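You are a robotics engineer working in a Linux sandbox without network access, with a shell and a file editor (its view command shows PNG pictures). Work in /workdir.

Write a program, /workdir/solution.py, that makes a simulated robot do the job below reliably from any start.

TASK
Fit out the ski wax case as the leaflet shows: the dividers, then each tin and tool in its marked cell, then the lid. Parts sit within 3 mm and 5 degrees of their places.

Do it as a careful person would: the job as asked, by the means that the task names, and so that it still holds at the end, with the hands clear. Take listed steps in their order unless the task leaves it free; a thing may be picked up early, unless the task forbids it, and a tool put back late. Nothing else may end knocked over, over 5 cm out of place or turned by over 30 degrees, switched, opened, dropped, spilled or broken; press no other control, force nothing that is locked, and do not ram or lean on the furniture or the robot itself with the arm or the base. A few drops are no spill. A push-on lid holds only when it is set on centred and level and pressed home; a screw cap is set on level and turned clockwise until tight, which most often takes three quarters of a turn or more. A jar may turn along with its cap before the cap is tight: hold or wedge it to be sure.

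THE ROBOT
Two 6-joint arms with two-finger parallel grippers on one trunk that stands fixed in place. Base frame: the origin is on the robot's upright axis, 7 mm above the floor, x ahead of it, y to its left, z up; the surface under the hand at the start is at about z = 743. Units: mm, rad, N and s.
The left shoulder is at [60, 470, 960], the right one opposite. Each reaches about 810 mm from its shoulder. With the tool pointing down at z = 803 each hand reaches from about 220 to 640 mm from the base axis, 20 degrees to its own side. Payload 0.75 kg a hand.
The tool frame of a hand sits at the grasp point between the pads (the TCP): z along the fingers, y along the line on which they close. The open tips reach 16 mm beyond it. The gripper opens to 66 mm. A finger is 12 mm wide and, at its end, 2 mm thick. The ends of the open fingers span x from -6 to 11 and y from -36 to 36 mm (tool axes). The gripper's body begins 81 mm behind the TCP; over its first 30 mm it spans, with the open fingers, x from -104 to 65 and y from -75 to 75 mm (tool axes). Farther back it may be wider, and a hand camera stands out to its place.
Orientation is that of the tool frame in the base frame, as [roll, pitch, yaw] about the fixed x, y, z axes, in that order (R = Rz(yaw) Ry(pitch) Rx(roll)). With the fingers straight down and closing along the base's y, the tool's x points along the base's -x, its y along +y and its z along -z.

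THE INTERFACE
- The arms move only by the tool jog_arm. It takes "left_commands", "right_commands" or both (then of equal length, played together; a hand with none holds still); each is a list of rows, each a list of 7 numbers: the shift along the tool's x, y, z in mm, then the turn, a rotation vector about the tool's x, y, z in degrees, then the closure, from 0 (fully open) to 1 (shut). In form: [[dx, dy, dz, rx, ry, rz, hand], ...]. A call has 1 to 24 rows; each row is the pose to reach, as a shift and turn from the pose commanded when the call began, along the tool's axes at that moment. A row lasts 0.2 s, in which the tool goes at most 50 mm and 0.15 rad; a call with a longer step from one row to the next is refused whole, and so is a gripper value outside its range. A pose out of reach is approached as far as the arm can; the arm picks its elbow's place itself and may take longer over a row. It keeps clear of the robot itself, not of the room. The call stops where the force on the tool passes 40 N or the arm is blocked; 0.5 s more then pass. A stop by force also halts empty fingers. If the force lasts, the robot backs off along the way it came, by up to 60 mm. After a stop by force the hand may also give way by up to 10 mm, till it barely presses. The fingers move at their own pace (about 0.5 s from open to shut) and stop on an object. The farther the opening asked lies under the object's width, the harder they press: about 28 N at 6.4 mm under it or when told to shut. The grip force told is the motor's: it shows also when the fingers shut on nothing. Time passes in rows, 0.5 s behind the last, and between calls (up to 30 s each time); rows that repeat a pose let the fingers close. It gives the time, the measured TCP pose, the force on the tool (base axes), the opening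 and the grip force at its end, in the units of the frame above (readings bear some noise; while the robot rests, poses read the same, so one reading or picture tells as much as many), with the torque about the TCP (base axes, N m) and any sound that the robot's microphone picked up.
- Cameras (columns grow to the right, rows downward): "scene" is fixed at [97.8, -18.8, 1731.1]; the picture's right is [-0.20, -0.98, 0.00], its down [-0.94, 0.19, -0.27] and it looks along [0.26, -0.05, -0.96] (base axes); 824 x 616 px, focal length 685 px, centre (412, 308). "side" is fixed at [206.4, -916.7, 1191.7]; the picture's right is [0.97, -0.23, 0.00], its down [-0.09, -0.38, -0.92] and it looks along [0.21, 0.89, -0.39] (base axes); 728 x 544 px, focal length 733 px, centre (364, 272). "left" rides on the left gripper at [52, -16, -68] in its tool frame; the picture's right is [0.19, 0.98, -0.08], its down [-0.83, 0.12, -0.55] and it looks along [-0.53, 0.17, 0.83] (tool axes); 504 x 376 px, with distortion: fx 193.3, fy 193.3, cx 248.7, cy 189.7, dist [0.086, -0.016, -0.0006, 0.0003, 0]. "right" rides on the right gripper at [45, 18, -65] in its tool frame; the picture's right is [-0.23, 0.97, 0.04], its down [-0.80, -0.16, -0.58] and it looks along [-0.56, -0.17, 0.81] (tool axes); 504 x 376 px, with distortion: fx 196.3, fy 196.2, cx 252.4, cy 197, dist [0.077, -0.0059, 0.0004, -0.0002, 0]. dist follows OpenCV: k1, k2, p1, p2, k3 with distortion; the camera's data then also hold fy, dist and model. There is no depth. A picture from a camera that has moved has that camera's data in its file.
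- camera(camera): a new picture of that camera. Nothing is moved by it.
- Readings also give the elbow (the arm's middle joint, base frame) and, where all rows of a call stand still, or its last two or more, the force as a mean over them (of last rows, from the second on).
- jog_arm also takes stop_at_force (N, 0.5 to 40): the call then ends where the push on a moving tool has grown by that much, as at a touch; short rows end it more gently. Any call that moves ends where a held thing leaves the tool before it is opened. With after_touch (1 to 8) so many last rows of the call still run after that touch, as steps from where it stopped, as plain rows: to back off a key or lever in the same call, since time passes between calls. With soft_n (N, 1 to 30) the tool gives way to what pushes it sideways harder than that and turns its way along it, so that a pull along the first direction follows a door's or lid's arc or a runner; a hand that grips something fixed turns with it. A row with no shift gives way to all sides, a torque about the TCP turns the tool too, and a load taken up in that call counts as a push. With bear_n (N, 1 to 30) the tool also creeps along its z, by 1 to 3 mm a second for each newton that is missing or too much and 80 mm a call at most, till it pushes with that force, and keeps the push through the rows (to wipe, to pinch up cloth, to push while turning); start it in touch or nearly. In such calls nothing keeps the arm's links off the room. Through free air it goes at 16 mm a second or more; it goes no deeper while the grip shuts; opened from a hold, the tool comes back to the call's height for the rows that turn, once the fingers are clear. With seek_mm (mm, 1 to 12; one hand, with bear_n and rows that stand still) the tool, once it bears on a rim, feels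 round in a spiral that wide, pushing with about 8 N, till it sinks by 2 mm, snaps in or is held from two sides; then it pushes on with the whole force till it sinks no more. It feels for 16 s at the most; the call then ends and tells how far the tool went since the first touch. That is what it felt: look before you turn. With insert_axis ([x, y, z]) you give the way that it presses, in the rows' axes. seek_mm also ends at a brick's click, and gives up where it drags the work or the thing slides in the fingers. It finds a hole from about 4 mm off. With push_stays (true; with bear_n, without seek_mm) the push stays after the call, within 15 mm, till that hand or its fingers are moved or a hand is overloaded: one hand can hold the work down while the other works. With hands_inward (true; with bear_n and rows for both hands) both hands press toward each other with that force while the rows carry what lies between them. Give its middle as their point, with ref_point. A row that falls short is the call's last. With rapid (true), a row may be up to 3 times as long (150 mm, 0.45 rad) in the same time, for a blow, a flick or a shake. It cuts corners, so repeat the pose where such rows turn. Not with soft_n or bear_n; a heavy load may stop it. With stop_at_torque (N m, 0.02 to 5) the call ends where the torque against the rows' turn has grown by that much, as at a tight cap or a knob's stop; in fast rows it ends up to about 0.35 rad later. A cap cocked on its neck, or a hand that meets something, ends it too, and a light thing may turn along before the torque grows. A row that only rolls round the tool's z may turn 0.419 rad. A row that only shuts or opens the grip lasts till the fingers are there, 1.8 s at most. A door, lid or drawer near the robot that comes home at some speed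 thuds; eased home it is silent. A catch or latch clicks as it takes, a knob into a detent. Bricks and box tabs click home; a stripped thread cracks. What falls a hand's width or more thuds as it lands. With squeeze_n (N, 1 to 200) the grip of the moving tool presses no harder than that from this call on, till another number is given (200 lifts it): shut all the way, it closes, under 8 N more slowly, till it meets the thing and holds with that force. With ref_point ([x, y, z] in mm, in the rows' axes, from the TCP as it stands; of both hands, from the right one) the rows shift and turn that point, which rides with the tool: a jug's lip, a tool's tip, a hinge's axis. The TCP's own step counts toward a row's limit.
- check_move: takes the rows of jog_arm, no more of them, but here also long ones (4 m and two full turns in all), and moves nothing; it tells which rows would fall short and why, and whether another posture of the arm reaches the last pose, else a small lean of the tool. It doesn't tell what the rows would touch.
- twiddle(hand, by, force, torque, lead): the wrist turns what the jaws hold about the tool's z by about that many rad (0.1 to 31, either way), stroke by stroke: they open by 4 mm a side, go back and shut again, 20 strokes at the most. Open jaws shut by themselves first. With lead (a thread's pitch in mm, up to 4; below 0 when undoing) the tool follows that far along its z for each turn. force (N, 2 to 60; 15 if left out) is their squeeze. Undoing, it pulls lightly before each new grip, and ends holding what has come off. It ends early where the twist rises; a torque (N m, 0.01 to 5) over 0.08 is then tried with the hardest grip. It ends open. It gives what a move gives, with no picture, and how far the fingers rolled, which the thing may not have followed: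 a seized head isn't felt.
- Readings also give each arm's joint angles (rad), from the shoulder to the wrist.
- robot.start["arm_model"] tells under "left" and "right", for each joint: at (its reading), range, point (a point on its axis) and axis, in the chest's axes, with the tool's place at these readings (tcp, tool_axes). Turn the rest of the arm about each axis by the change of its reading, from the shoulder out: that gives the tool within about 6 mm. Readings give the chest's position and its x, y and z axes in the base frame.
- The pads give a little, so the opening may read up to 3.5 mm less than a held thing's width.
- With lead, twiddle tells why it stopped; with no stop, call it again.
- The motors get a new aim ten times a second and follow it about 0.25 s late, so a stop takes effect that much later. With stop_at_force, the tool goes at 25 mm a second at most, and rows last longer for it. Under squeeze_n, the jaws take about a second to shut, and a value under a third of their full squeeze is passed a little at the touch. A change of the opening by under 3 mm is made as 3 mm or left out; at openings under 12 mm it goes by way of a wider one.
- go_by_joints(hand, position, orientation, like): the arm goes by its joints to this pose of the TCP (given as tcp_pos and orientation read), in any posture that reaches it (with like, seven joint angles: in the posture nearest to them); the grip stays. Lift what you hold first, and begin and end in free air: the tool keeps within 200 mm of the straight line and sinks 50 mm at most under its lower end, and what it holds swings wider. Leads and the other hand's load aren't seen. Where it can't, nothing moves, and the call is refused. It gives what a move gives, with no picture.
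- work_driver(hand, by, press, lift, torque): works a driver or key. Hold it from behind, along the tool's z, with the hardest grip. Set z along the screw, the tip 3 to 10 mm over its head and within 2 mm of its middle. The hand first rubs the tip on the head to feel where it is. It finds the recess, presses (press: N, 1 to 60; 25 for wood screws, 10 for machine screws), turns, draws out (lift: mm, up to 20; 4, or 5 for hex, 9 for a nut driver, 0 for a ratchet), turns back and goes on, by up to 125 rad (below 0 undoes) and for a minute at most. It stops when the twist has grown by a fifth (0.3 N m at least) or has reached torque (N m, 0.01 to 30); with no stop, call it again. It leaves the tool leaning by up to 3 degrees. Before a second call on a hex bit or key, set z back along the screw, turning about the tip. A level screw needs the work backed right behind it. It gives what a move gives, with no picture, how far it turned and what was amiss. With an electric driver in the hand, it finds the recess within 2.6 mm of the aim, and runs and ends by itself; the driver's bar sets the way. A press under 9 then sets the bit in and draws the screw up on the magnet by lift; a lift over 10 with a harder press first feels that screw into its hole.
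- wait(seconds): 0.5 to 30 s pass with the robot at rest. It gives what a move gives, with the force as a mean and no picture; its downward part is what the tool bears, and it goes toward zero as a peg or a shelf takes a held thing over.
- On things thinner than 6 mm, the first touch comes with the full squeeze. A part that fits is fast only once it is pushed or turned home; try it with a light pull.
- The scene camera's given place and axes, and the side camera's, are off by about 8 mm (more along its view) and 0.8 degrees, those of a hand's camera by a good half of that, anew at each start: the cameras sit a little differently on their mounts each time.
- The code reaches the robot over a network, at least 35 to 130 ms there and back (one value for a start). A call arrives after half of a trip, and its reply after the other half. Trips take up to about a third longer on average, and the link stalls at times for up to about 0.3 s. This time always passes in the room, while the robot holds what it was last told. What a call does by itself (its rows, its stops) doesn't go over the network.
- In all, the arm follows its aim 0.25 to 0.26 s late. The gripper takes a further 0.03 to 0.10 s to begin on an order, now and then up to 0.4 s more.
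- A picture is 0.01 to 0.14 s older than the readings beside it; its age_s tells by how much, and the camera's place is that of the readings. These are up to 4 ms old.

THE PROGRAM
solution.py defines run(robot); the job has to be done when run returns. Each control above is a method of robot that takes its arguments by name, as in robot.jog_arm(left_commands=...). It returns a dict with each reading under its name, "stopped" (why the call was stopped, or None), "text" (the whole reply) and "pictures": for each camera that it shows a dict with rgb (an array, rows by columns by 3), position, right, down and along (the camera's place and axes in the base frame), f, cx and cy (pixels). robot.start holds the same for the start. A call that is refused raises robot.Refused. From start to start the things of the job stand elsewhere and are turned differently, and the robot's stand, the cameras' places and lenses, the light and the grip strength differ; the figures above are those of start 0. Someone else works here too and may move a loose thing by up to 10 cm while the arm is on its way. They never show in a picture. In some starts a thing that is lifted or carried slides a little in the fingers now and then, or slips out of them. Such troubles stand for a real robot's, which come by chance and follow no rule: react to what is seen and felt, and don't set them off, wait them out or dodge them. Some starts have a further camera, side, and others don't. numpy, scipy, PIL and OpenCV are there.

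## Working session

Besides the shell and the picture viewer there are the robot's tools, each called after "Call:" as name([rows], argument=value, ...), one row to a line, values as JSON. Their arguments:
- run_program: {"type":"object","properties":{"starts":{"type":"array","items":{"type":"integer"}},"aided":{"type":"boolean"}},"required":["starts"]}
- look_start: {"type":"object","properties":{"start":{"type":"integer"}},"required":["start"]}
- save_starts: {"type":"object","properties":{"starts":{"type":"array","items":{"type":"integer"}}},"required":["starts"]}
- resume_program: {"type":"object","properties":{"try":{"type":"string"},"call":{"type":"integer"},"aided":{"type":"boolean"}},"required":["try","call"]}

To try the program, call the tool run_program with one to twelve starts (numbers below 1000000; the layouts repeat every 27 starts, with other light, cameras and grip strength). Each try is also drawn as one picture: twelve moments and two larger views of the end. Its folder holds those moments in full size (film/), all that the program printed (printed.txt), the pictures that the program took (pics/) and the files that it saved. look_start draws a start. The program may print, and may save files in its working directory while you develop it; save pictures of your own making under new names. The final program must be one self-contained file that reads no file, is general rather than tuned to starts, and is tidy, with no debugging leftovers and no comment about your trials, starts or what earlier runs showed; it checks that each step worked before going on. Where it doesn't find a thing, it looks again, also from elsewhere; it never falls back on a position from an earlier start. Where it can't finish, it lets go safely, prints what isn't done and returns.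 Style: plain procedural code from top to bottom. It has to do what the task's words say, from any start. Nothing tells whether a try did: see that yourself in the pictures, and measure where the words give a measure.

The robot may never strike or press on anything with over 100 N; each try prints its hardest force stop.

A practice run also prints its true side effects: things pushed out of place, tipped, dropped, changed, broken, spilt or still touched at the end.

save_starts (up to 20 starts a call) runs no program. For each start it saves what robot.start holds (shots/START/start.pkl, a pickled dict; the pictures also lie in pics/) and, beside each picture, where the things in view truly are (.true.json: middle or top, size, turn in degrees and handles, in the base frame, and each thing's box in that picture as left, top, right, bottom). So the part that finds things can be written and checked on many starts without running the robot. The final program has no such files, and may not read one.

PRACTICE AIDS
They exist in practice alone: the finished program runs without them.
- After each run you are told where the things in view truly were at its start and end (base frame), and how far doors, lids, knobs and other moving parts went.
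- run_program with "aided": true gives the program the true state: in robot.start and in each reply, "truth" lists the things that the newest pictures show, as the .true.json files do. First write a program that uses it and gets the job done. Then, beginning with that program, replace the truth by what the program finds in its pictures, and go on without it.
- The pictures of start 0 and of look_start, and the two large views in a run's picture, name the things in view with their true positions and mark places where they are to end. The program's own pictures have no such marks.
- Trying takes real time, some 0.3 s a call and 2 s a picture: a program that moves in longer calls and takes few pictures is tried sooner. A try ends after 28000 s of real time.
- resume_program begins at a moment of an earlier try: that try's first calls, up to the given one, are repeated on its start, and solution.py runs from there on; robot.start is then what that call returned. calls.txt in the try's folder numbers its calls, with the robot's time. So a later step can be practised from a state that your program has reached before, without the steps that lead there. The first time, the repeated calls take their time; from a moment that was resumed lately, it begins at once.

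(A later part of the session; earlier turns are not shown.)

```bash
cd /workdir && wc -l src/*.py && cat src/a_geometry.py src/b_vision.py
```

```text
  188 src/a_geometry.py
  295 src/b_vision.py
  190 src/c_arms.py
  175 src/d_survey.py
  168 src/e_plan.py
  294 src/f_work.py
 1310 total
"""Fits out the ski wax case: dividers, tins, tools and lid, in the leaflet's order.

Lengths are in mm, angles in rad, poses are 4x4 matrices. The world frame has the base frame's axes and is tied
to the case as it is first seen, with z = 0 on the felt that it stands on.
"""
import itertools

import cv2
import numpy as np
from scipy.ndimage import gaussian_filter1d, maximum_filter
from scipy.optimize import least_squares
from scipy.spatial import ConvexHull
from scipy.spatial.transform import Rotation

# ---------------------------------------------------------------- poses

DEG = np.pi / 180
X, Y, Z = np.eye(3)
inv = np.linalg.inv


def norm(v):
    return np.sqrt((np.asarray(v) ** 2).sum(-1))


def unit(v):
    return np.asarray(v) / (norm(v)[..., None] + 1e-12)


def shift(x=0.0, y=0.0, z=0.0):
    x, y, z = np.broadcast_arrays(x, y, z)
    T = np.tile(np.eye(4), x.shape + (1, 1))
    T[..., 0, 3], T[..., 1, 3], T[..., 2, 3] = x, y, z
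    return T


def turn(axis, angle):
    i, j = {'x': (1, 2), 'y': (2, 0), 'z': (0, 1)}[axis]
    T = np.tile(np.eye(4), np.shape(angle) + (1, 1))
    T[..., i, i] = T[..., j, j] = np.cos(angle)
    T[..., j, i], T[..., i, j] = np.sin(angle), -np.sin(angle)
    return T


def twist(v):
    T = shift(*v[:3])
    T[:3, :3] = Rotation.from_rotvec(v[3:]).as_matrix()
    return T


def untwist(T):
    return np.concatenate([T[..., :3, 3], Rotation.from_matrix(T[..., :3, :3]).as_rotvec()], -1)


def apply(T, points):
    return np.asarray(points, float) @ np.swapaxes(T[..., :3, :3], -1, -2) + (
        T[:3, 3] if T.ndim == 2 else T[..., None, :3, 3])


def nudged(T, v):
    """T shifted by v[:3] and turned by v[3:] about its own origin, along the outer axes."""
    return shift(*T[:3, 3]) @ twist(v) @ shift(*-T[:3, 3]) @ T


def heading(T):
    return np.arctan2(T[1, 0], T[0, 0])


def grid(*axes):
    return np.stack(np.meshgrid(*axes, indexing='ij'), -1).reshape(-1, len(axes)).astype(float)


# ---------------------------------------------------------------- the kit

# Hue (degrees), its spread, and the ranges of saturation and brightness.
COLOURS = {
    'blue': (213, 25, .2, 1, .25, 1), 'green': (130, 32, .2, 1, .3, 1), 'white': (0, 999, 0, .16, .45, 1),
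    'yellow': (54, 13, .3, 1, .35, 1), 'red': (0, 16, .3, 1, .3, 1), 'purple': (282, 28, .18, 1, .2, 1),
    'birch': (46, 15, .1, .65, .5, 1), 'cherry': (26, 19, .3, .92, .3, 1), 'cork': (40, 18, .15, .8, .35, 1),
    'black': (0, 999, 0, .22, 0, .5), 'orange': (24, 15, .45, 1, .45, 1), 'leather': (21, 14, .42, .95, .2, 1),
    'brass': (42, 12, .5, 1, .3, 1), 'walnut': (20, 18, .25, .9, .08, .72), 'cream': (45, 60, 0, .35, .5, 1),
    'felt': (115, 48, .06, .6, .08, .7),
}
RIM, FLOOR, TABLE = 32, 6, -8
DIVIDERS = ('long', 'short')
COLUMNS, ROWS = (-64.5, -19.5, 45), (-45, 0, 45)
LONG_GROOVES, SHORT_GROOVES = (-22.5, 22.5), (-42, 3)
TIN_CELLS = dict(zip(('blue', 'green', 'white', 'yellow', 'red', 'purple'), itertools.product(COLUMNS, ROWS)))

# The leaflet's steps: name, shape, colour, and the seat's x and y in the case.
STEPS = ([('long divider', 'long', 'birch', 0, y) for y in LONG_GROOVES]
         + [('short divider', 'short', 'cherry', x, 0) for x in SHORT_GROOVES]
         + [(colour + ' tin', 'tin', colour, x, y) for colour, (x, y) in TIN_CELLS.items()]
         + [('brush', 'brush', 'black', 45, -45), ('cork', 'cork', 'cork', 45, 45),
            ('flask', 'flask', 'orange', 45, 0), ('lid', 'lid', 'leather', 0, 0)])


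def box(x0, x1, y0, y1, z0, z1, colour=''):
    return np.array([[x0, y0], [x1, y0], [x1, y1], [x0, y1]], float), z0, z1, colour


def block(length, width, z0, z1, colour=''):
    return box(-length / 2, length / 2, -width / 2, width / 2, z0, z1, colour)


def cylinder(radius, z0, z1, colour=''):
    angles = np.arange(24) * np.pi / 12
    return 1.005 * radius * np.c_[np.cos(angles), np.sin(angles)], z0, z1, colour


def between(half, gaps, width=6.2):
    """The stretches of a strip that remain beside its grooves or notches."""
    return np.r_[-half, np.add.outer(gaps, [-width / 2, width / 2]).ravel(), half].reshape(-1, 2)


def depth_outside(shape, points):
    """About how far points (in the shape's frame) lie outside the shape; negative inside."""
    return np.maximum.reduceat(points @ shape['normals'].T - shape['offsets'], shape['first'], -1).min(-1)


def make_shape(scale, prisms, prints=(), pitch=4.5, rounding=0.0):
    """Planes, edge samples and face samples of upright prisms, with flat prints on them. The origin is midway up."""
    middle = max(p[2] for p in prisms) / 2
    normals, offsets, first, corners, edges, faces, colours = [], [], [], [], [], [], []
    for outline, z0, z1, colour in list(prisms) + list(prints):
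        low, high = (np.c_[outline, np.full(len(outline), z - middle)] * scale for z in (z0, z1))
        sides = np.cross(unit(np.roll(low, -1, 0) - low), Z)
        lines, centre = [], high.mean(0)
        for k, side in enumerate(sides):
            after = (k + 1) % len(sides)
            lines.append((high[k], high[after], side if z1 > z0 else Z, Z, False))
            count = min(int(norm(high[k] - high[after]) / pitch / 2) + 1, 12)
            for u in (np.arange(count) + .5) / count:
                p, drop = high[k] + u * (high[after] - high[k]), low[k] - high[k]
                faces += [(*centre + v * (p - centre), *Z) for v in (.45, .78)]
                if z1 > z0:
                    faces += [(*centre + v * (p - centre) + drop, *-Z) for v in (.45, .78)]
                    faces += [(*p + v * drop, *side) for v in (.2, .5, .8)]
            if z1 > z0:
                lines += [(low[k], low[after], side, -Z, False), (low[k], high[k], sides[k - 1], side, len(sides) > 4)]
        colours += [colour] * (len(faces) - len(colours))
        for a, b, one, other, smooth in lines:
            length, curved = norm(b - a), len(sides) > 4
            count = int(np.clip(round(length / pitch * (1 if z1 > z0 else 1.6)), 1 if curved else 4, 24))
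            edges += [(*(a + b) / 2 + u * (length - 4) * unit(b - a), *unit(b - a), *one, *other, smooth,
                       length + 9 * curved) for u in (np.arange(count) + .5) / count - .5]
        if z1 > z0:
            first.append(len(normals))
            normals += [*sides, Z, -Z]
            offsets += [*(sides * low).sum(1), high[0, 2], -low[0, 2]]
            corners += [*low, *high]
    corners, edges, faces = np.array(corners), np.array(edges), np.array(faces)
    shape = dict(normals=np.array(normals), offsets=np.array(offsets), first=first, half=corners.max(0),
                 corners=corners[ConvexHull(corners).vertices])
    across = .3 * (edges[:, 6:9] - edges[:, 9:12])
    bare = np.minimum(depth_outside(shape, edges[:, :3] + across), depth_outside(shape, edges[:, :3] - across)) > 0
    outer = depth_outside(shape, faces[:, :3] + .3 * faces[:, 3:]) > 0
    edges[:, :3] -= rounding * (edges[:, 6:9] + edges[:, 9:12]) * (1 - edges[:, 12:13])
    return dict(shape, rounding=rounding, edges=edges[bare], faces=faces[outer], colours=np.array(colours)[outer])


def make_shapes(scale):
    walls = [block(203, 164, 0, FLOOR)]
    for s in (-1, 1):
        walls += [box(*sorted((88 * s, 92 * s)), -72.5, 72.5, FLOOR, RIM),
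                  box(-88, 88, *sorted((68.5 * s, 72.5 * s)), FLOOR, RIM)]
        walls += [box(*sorted((84.5 * s, 88 * s)), a, b, FLOOR, RIM) for a, b in between(68.5, LONG_GROOVES)]
        walls += [box(a, b, *sorted((65 * s, 68.5 * s)), FLOOR, RIM) for a, b in between(84.5, SHORT_GROOVES)]
    prisms = dict(
        long=[block(174.8, 5, 0, 13)] + [box(a, b, -2.5, 2.5, 13, 26) for a, b in between(87.4, SHORT_GROOVES)],
        short=[block(135.8, 5, 13, 26)] + [box(a, b, -2.5, 2.5, 0, 13) for a, b in between(67.9, LONG_GROOVES)],
        tin=[cylinder(18, 0, 54)],
        brush=[block(75, 36, 18, 50), block(68, 31, 0, 18, 'any')],
        cork=[block(75, 36, 0, 50)],
        flask=[block(75, 36, 0, 35), cylinder(12.5, 35, 55, 'white')],
        lid=[block(199, 160, 0, 65), cylinder(6, 65, 74, 'any'), cylinder(13, 74, 88, 'brass')])
    shapes = {kind: make_shape(scale, parts, rounding=dict(long=0, short=0, tin=.2).get(kind, .5))
              for kind, parts in prisms.items()}
    return dict(shapes, case=make_shape(scale, walls, case_labels()),
                board=make_shape(scale, [block(720, 310, 0, -TABLE)], [block(703, 293, -TABLE, -TABLE)], pitch=15),
                leaflet=make_shape(scale, [block(420, 350, 0, 3)], pitch=15))


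def case_labels():
    return ([box(x - 13, x + 13, y - 10, y + 10, 6.5, 6.5, colour) for colour, (x, y) in TIN_CELLS.items()]
            + [box(16, 74, y - 8, y + 8, 6.5, 6.5, 'cream') for y in ROWS])


# ---------------------------------------------------------------- seeing

def camera_pose(picture):
    u, _, v = np.linalg.svd(np.array([picture['right'], picture['down'], picture['along']], float).T)
    T = shift(*picture['position'])
    T[:3, :3] = u @ v
    return T


def make_view(picture, T, gains=1.0):
    rgb = np.minimum(np.asarray(picture['rgb']) * gains, 255).astype(np.float32)
    free = np.zeros(rgb.shape[:2], np.uint8)
    free[4:-4, 4:-4] = 1
    return dict(T=T, rgb=rgb, free=free, dist=picture.get('dist'),
                focal=np.array([picture['f'], picture.get('fy', picture['f'])]),
                centre=np.array([picture['cx'], picture['cy']]) - .4)


def project(view, points):
    v = (points - view['T'][:3, 3]) @ view['T'][:3, :3]
    ab = v[..., :2] / np.maximum(v[..., 2:], 1e-2)
    if view['dist'] is not None:
        k1, k2, p1, p2 = view['dist'][:4]
        ab = np.clip(ab, -20, 20)
        r2 = np.minimum((ab ** 2).sum(-1, keepdims=True), 3)
        ab = ab * (1 + k1 * r2 + k2 * r2 ** 2 + 2 * ab @ [[p2], [p1]]) + r2 * [p2, p1]
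    return ab * view['focal'] + view['centre']


def sample(image, pixels, mode=cv2.INTER_LINEAR):
    if pixels.size == 0:
        return np.zeros(pixels.shape[:-1] + image.shape[2:], image.dtype)
    where = np.clip(pixels, -1e4, 1e4).astype(np.float32).reshape(len(pixels), -1, 2)
    return cv2.remap(image, where, None, mode).reshape(pixels.shape[:-1] + image.shape[2:])


def is_free(view, pixels):
    return sample(view['free'], pixels, cv2.INTER_NEAREST) > 0


def mask_out(view, corners, hem=9):
    """Marks the part of the picture that a convex body hides."""
    corners = corners[ConvexHull(project(dict(view, dist=None), corners)).vertices]
    outline = np.linspace(corners, np.roll(corners, -1, 0), 10, axis=1).reshape(-1, 3)
    outline = [np.clip(project(view, outline), -5000, 5000).round().astype(np.int32)]
    cv2.fillPoly(view['free'], outline, 0)
    cv2.polylines(view['free'], outline, True, 0, hem)


def in_sight(view, points, things):
    """Which points lie in the free part of the picture with none of the things before them."""
    seen, eye = is_free(view, project(view, points)), view['T'][:3, 3]
    rays = unit(eye - points)
    for thing in things:
        shape, back = thing['shape'], inv(thing['T'])
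        near = np.flatnonzero(seen & (norm(np.cross(rays, thing['T'][:3, 3] - eye)) < norm(shape['half'])))
        start = apply(back, points[near]) @ shape['normals'].T - shape['offsets']
        rate = apply(back, eye) @ shape['normals'].T - shape['offsets'] - start + 1e-9
        enter = np.maximum.reduceat(np.where(rate < 0, -start / rate, 0), shape['first'], 1)
        leave = np.minimum.reduceat(np.where(rate > 0, -start / rate, 1), shape['first'], 1)
        seen[near] = (enter >= leave).all(1)
    return seen


def likeness(rgb, colour, lit=1):
    """How well each pixel agrees with a named colour, from 0 to 1, allowing for glare and, unless lit, for shade."""
    hue, spread, s0, s1, v0, v1 = COLOURS[colour]
    h, s, v = cv2.cvtColor(rgb.reshape(1, -1, 3).astype(np.float32) / 255, cv2.COLOR_RGB2HSV)[0].T
    s0, s1 = s0 * (1 - (.4 + .5 * lit) * np.interp(v, (.65, .9), (0, 1))), s1 + .015 / (v + .01) + .25 * (1 - lit) * (spread < 999)
    miss = (np.maximum(abs((h - hue + 180) % 360 - 180) - spread, 0) / (7 + .4 / (s * v + .01))) ** 2
    miss += ((s - np.clip(s, s0, s1)) / .08) ** 2 + ((v - np.clip(v, v0 * (.25 + .75 * lit), v1)) / .15) ** 2
    return np.exp(-miss).reshape(rgb.shape[:-1])


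def mark_backdrop(view, board, things):
    """Adds to the view how much each pixel differs from the felt, border or table that would lie bare there."""
    rows, columns = view['free'].shape
    rays = (grid(range(rows), range(columns))[:, ::-1] - view['centre']) / view['focal']
    if view['dist'] is not None:
        rays = cv2.undistortPoints(rays[None], np.eye(3), np.array(view['dist'], float)).reshape(-1, 2)
    T = shift(z=-board['shape']['half'][2]) @ inv(board['T']) @ view['T']
    rays = np.c_[rays, np.ones(len(rays))] @ T[:3, :3].T
    ground = (T[:2, 3] + rays[:, :2] * T[2, 3] / np.maximum(-rays[:, 2:], .01)).reshape(rows, columns, 2)
    beyond = (abs(ground) - board['shape']['half'][:2]).max(2)
    bare = dict(view, free=view['free'].copy())
    for thing in things:
        mask_out(bare, apply(thing['T'], thing['shape']['corners']))
    r, g, b = np.moveaxis(np.log(cv2.GaussianBlur(view['rgb'], (0, 0), .7) + 12), 2, 0)
    tone = np.stack([r - g, g - b, np.maximum(r, g)], 2)
    view['novel'] = np.ones((rows, columns), np.float32)
    for start, end in ((-999, -9.5), (-6, -2), (6, 40)):
        known = tone[(beyond > start) & (beyond < end) & (bare['free'] > 0)]
        if len(known):
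            off = tone - np.median(known, 0)
            off[..., 2] *= np.where(off[..., 2] < 0, .3, 1)
            off /= np.clip(5 * np.median(abs(known - np.median(known, 0)), 0), [.1, .13, .3], [.16, .25, .7])
            here = (beyond > start - 5) & (beyond < end + (5 if end < 0 else 1e9))
            view['novel'][here] = np.minimum(view['novel'], 1 - np.exp(-norm(off) ** 4))[here]


def visible_edges(view, thing, others):
    """Edge samples of a thing that the view shows: points, pixels, and normals in the picture."""
    T, edges = thing['T'], thing['shape']['edges']
    to_eye = apply(inv(T), view['T'][:3, 3]) - edges[:, :3]
    one, other = (to_eye * edges[:, 6:9]).sum(1) > 0, (to_eye * edges[:, 9:12]).sum(1) > 0
    edges = edges[np.where(edges[:, 12] > 0, one ^ other, one | other)]
    outward = edges[:, 6:9] + edges[:, 9:12]
    seen = in_sight(view, apply(T, edges[:, :3] + (thing['shape']['rounding'] + .3) * outward), [thing] + others)
    edges, outward = edges[seen], outward[seen]
    points = apply(T, edges[:, :3])
    pixels = project(view, points)
    normals = unit(project(view, apply(T, edges[:, :3] + .1 * edges[:, 3:6])) - pixels)[:, ::-1] * [1, -1]
    normals *= np.sign(((project(view, apply(T, edges[:, :3] + .1 * outward)) - pixels) * normals).sum(1) + 1e-9)[:, None]
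    return points, pixels, normals, edges


def edge_profiles(view, thing, others, reach):
    """Edge strength along each sample's normal (in half pixels), and how the sample moves with the thing."""
    points, pixels, normals, edges = visible_edges(view, thing, others)
    line = pixels[:, None] + normals[:, None] * np.arange(-reach, reach + .1, .5)[:, None]
    run = np.minimum(.2 * edges[:, 13] * view['focal'][0] / norm(points - view['T'][:3, 3]), 1.7)
    along = (normals[:, ::-1] * [1, -1] * run[:, None])[:, None]
    profiles = np.array([sample(view['rgb'], line + k * along) for k in (-1, 0, 1)])
    slopes = 2 * gaussian_filter1d(profiles, 1.3, axis=2, order=1)
    slope = np.maximum(norm(slopes.mean(0)) - gaussian_filter1d(norm(slopes - slopes.mean(0)).mean(0), 2, axis=1), .01)
    slope *= is_free(view, line) * (128 / (gaussian_filter1d(profiles[1].max(2), 8, axis=1) + 20)) ** .5
    by_shift = np.stack([((project(view, points + .1 * e) - pixels) * normals).sum(1) * 10 for e in (X, Y, Z)], 1)
    return slope, np.c_[by_shift, np.cross(points - thing['T'][:3, 3], by_shift)], edges


def all_profiles(views, thing, others, reach):
    return [np.concatenate(part) for part in zip(*[edge_profiles(view, thing, others, reach) for view in views])]


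def saturate(slope):
    return slope / (slope + 12)


def fit(views, thing, others, spread, axes=np.eye(3)):
    """The pose near the thing's own at which its edges best meet those in the views.

    spread tells how far it may be off: three shifts and three turns, along the given axes.
    Also gives the information matrix of the result, in the same terms as nudged()."""
    basis = np.kron(np.eye(2), axes) * spread
    start = thing['T']
    slope, moves, _ = all_profiles(views, thing, others, 24)
    if len(slope) < 8:
        return start, np.zeros((6, 6))
    rng = np.random.default_rng(0)
    some = rng.permutation(len(slope))[:300]
    strength, moves = saturate(slope[some]), 2 * moves[some] @ basis
    width = np.percentile(norm(moves), 80)
    rarity = (np.maximum(unit(moves) @ unit(moves).T, 0) ** 2).sum(1).clip(4) ** -.5
    strength *= (rarity / rarity.mean())[:, None]
    tries, radius = rng.normal(size=(1200, 6)) * np.linspace(0, 1.4, 1200)[:, None] ** .5, 1
    while True:
        table = gaussian_filter1d(strength, max(.8, width * radius / 6), axis=1)
        index = np.clip(48.5 + tries @ moves.T, 0, 96).astype(int)
        score = table[np.arange(len(some)), index].mean(1) - .004 * (tries ** 2).sum(1)
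        best = tries[np.argsort(-score)[:12]]
        radius *= .5
        if radius * width < .6:
            break
        tries = np.r_[best, np.repeat(best, 40, 0) + rng.normal(size=(480, 6)) * radius * .7]
    x = best[0]
    for reach in (3, 2.5, 2):
        slope, moves, _ = all_profiles(views, dict(thing, T=nudged(start, basis @ x)), others, reach)
        rows, steps = np.arange(len(slope)), np.arange(-reach, reach + .1, .5)
        peaks = (slope[:, 1:-1] >= slope[:, :-2]) & (slope[:, 1:-1] > slope[:, 2:]) & (slope.min(1) > 0)[:, None]
        k = (peaks * saturate(slope[:, 1:-1]) * np.exp(-(steps[1:-1] / reach) ** 2)).argmax(1) + 1
        a, b, c = slope[rows, k - 1], slope[rows, k], slope[rows, k + 1]
        offset = steps[k] + np.clip(.25 * (a - c) / (a - 2 * b + c - 1e-9), -.5, .5)
        J, step = moves @ basis, np.zeros(6)
        for soft in (1, .6, .4, .4):
            weight = peaks[rows, k - 1] * saturate(b) ** 2 / (1 + ((offset - J @ step) / soft) ** 2) * 4
            step = np.linalg.solve(J.T * weight @ J + np.eye(6), J.T @ (weight * offset) - x)
        x = x + step
    return nudged(start, basis @ x), moves.T * weight @ moves


def colour_match(views, thing, others):
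    """The share of the thing's visible faces that has its colours, and the share of its near side in sight."""
    T, shape, total, seen, agreeing = thing['T'], thing['shape'], 1e-6, 1e-9, 0
    points, normals = apply(T, shape['faces'][:, :3]), shape['faces'][:, 3:] @ T[:3, :3].T
    for view in views:
        facing = (unit(view['T'][:3, 3] - points) * normals).sum(1)
        front, facing = (facing > .1) & (shape['colours'] != 'any'), np.minimum(facing, .35)
        total += facing[front].sum()
        front[front] = in_sight(view, (points + .3 * normals)[front], [thing] + others)
        seen += facing[front].sum()
        for colour in set(shape['colours'][front]):
            these = front & (shape['colours'] == colour)
            pixels = project(view, points[these])
            like = likeness(sample(view['rgb'], pixels), colour or thing['colour'], normals[these, 2].clip(0, 1))
            agreeing += facing[these] @ (like * (.3 + .7 * sample(view['novel'], pixels) if 'novel' in view else 1))
    return agreeing / seen, seen / total


def edge_match(views, thing, others):
    """How clearly the views show edges where the thing has them, with extra weight on its least clear sides."""
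    slope, moves, _ = all_profiles(views, thing, others, 3)
    if len(slope) < 8:
        return 0
    peak = slope[:, 4:9].max(1)
    clear = np.minimum(1.4 * saturate(peak), 1) * (peak >= np.maximum(slope[:, 3], slope[:, 9]))
    sides = np.maximum(unit(moves[:, :3]) @ np.c_[thing['T'][:3, :3], -thing['T'][:3, :3]], 0) ** 4
    return .6 * clear.mean() + .4 * np.sort((clear @ sides + clear.mean()) / (sides.sum(0) + 1))[:2].mean()


def overflow(view, thing, others):
    """How much of the thing's colour goes on beyond its outline, on its worst side."""
    T, shape, worst = thing['T'], thing['shape'], 0
    for side in np.r_[np.eye(3), -np.eye(3)]:
        points = apply(T, shape['faces'][shape['faces'][:, 3:] @ side > .8, :3] + 7 * side)
        rays = unit(points - view['T'][:3, 3])
        seen = in_sight(view, points + rays * 200, [thing] + others)
        if abs(T[2, :3] @ side) < .5 and seen.sum() > 1:
            pixels = project(view, points[seen])
            like = likeness(sample(view['rgb'], pixels), thing['colour'], .5) * sample(view['novel'], pixels)
            worst = max(worst, like.mean())
    return worst


def rectify(view, T, half, step):
    """The picture laid out on the xy plane of T: colours, free mask, and each cell's place."""
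    xs, ys = (np.arange(-h, h + .1, step) for h in half)
    points = apply(T, grid(xs, ys, [0])).reshape(len(xs), len(ys), 3)
    pixels = project(view, points)
    return sample(view['rgb'], pixels), is_free(view, pixels), points


def find_labels(view, T, radius, turns, scale):
    """Searches for the case's printed floor round the pose T; gives the match and the case's pose."""
    paints = dict(blue=(70, 110, 200), green=(90, 180, 110), white=(200, 200, 200), yellow=(200, 190, 40),
                  red=(230, 90, 90), purple=(170, 100, 210), cream=(190, 180, 150))
    wood, best = (110, 75, 50), (-1, T)
    pattern = np.full((170, 130, 3), wood, np.float32)
    for outline, _, _, colour in case_labels():
        (x0, y0), (x1, y1) = (outline[[0, 2]] + [85, 65]).astype(int)
        pattern[x0:x1, y0:y1] = paints[colour]
    pattern = cv2.resize(pattern, None, fx=.5, fy=.5, interpolation=cv2.INTER_AREA)
    view = dict(view, rgb=cv2.GaussianBlur(view['rgb'], (0, 0), 1))
    for angle in turns:
        plane = T @ turn('z', angle) @ shift(z=(FLOOR - RIM / 2) * scale)
        rgb, free, points = rectify(view, plane, (85 + radius, 65 + radius), 2 * scale)
        rgb[~free] = wood
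        _, value, _, (j, i) = cv2.minMaxLoc(cv2.matchTemplate(rgb, pattern, cv2.TM_CCOEFF_NORMED))
        if value > best[0]:
            best = value, shift(*points[i + 42, j + 32] - plane[:3, 3]) @ T @ turn('z', angle)
    return best


def outline_candidates(view, thing, rest, centre, half):
    """Poses, turned from the rest pose about the upright, where the thing's outline and colour seem to show."""
    kind, upright = thing['kind'], abs(rest[2, 2]) > .9
    step, count = (3.5, 3) if kind == 'lid' else (2, 7)
    size = abs(rest[:3, :3]) @ thing['shape']['half']
    level = size[2] * (1 if kind == 'tin' and not upright else 1.5 if kind in ('flask', 'lid') and upright else 2)
    rgb, free, points = rectify(view, shift(*centre[:2], level), half, step)
    dx, dy = (cv2.Sobel(rgb, -1, i, 1 - i) / 8 for i in (0, 1))
    power = (dx ** 2 + dy ** 2).sum(2) + 1e-6
    strength = 1.5 * saturate(power ** .5) ** 2 * free
    middles = project(view, points + (kind == 'tin') * (size[2] - level) * Z)
    maps = [strength, strength * (dx ** 2 - dy ** 2).sum(2) / power, strength * (2 * dx * dy).sum(2) / power,
            likeness(sample(view['rgb'], middles), thing['colour'], .7) * free * (.2 + .8 * sample(view['novel'], middles))]
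    reach = np.arange(-(norm(size[:2]) + 9) // step, (norm(size[:2]) + 9) // step + 2) * step
    cells = grid(reach, reach, [0]).reshape(len(reach), len(reach), 3)
    is_round = kind == 'tin' and upright
    angles = np.zeros(1) if is_round else np.arange(0, np.pi, max(3.5 / size[:2].max(), 3 * DEG))
    scores = []
    for angle in angles:
        if is_round:
            outside, normal, share = norm(cells) - size[0], np.arctan2(cells[..., 1], cells[..., 0]), 1
        else:
            beyond = abs(apply(turn('z', -angle), cells))[..., :2] - size[:2]
            outside, normal, share = beyond.max(2), angle + beyond.argmax(2) * np.pi / 2, size[beyond.argmax(2)] ** .6
        line, inner, outer = np.exp(-(outside / step) ** 2) * share, outside < -.5, (abs(outside - 6) < 3) * share
        line = line / line.sum()
        kernels = [.3 * line, .7 * line * np.cos(2 * normal), .7 * line * np.sin(2 * normal),
                   inner / inner.sum() - .5 * outer / outer.sum()]
        scores.append(sum(cv2.filter2D(m.astype(np.float32), -1, k.astype(np.float32), borderType=cv2.BORDER_CONSTANT)
                          for m, k in zip(maps, kernels)))
    best, which = np.max(scores, 0), np.argmax(scores, 0)
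    peaks = np.argwhere(best == maximum_filter(best, 13))
    peaks = peaks[np.argsort(-best[tuple(peaks.T)])]
    poses = []
    for i, j in peaks:
        T = shift(*points[i, j, :2], size[2]) @ turn('z', angles[which[i, j]]) @ rest
        if all(depth_outside(thing['shape'], apply(inv(P), T[:3, 3])) > 3 for P in poses):
            poses.append(T)
        if len(poses) == count:
            break
    return poses
```

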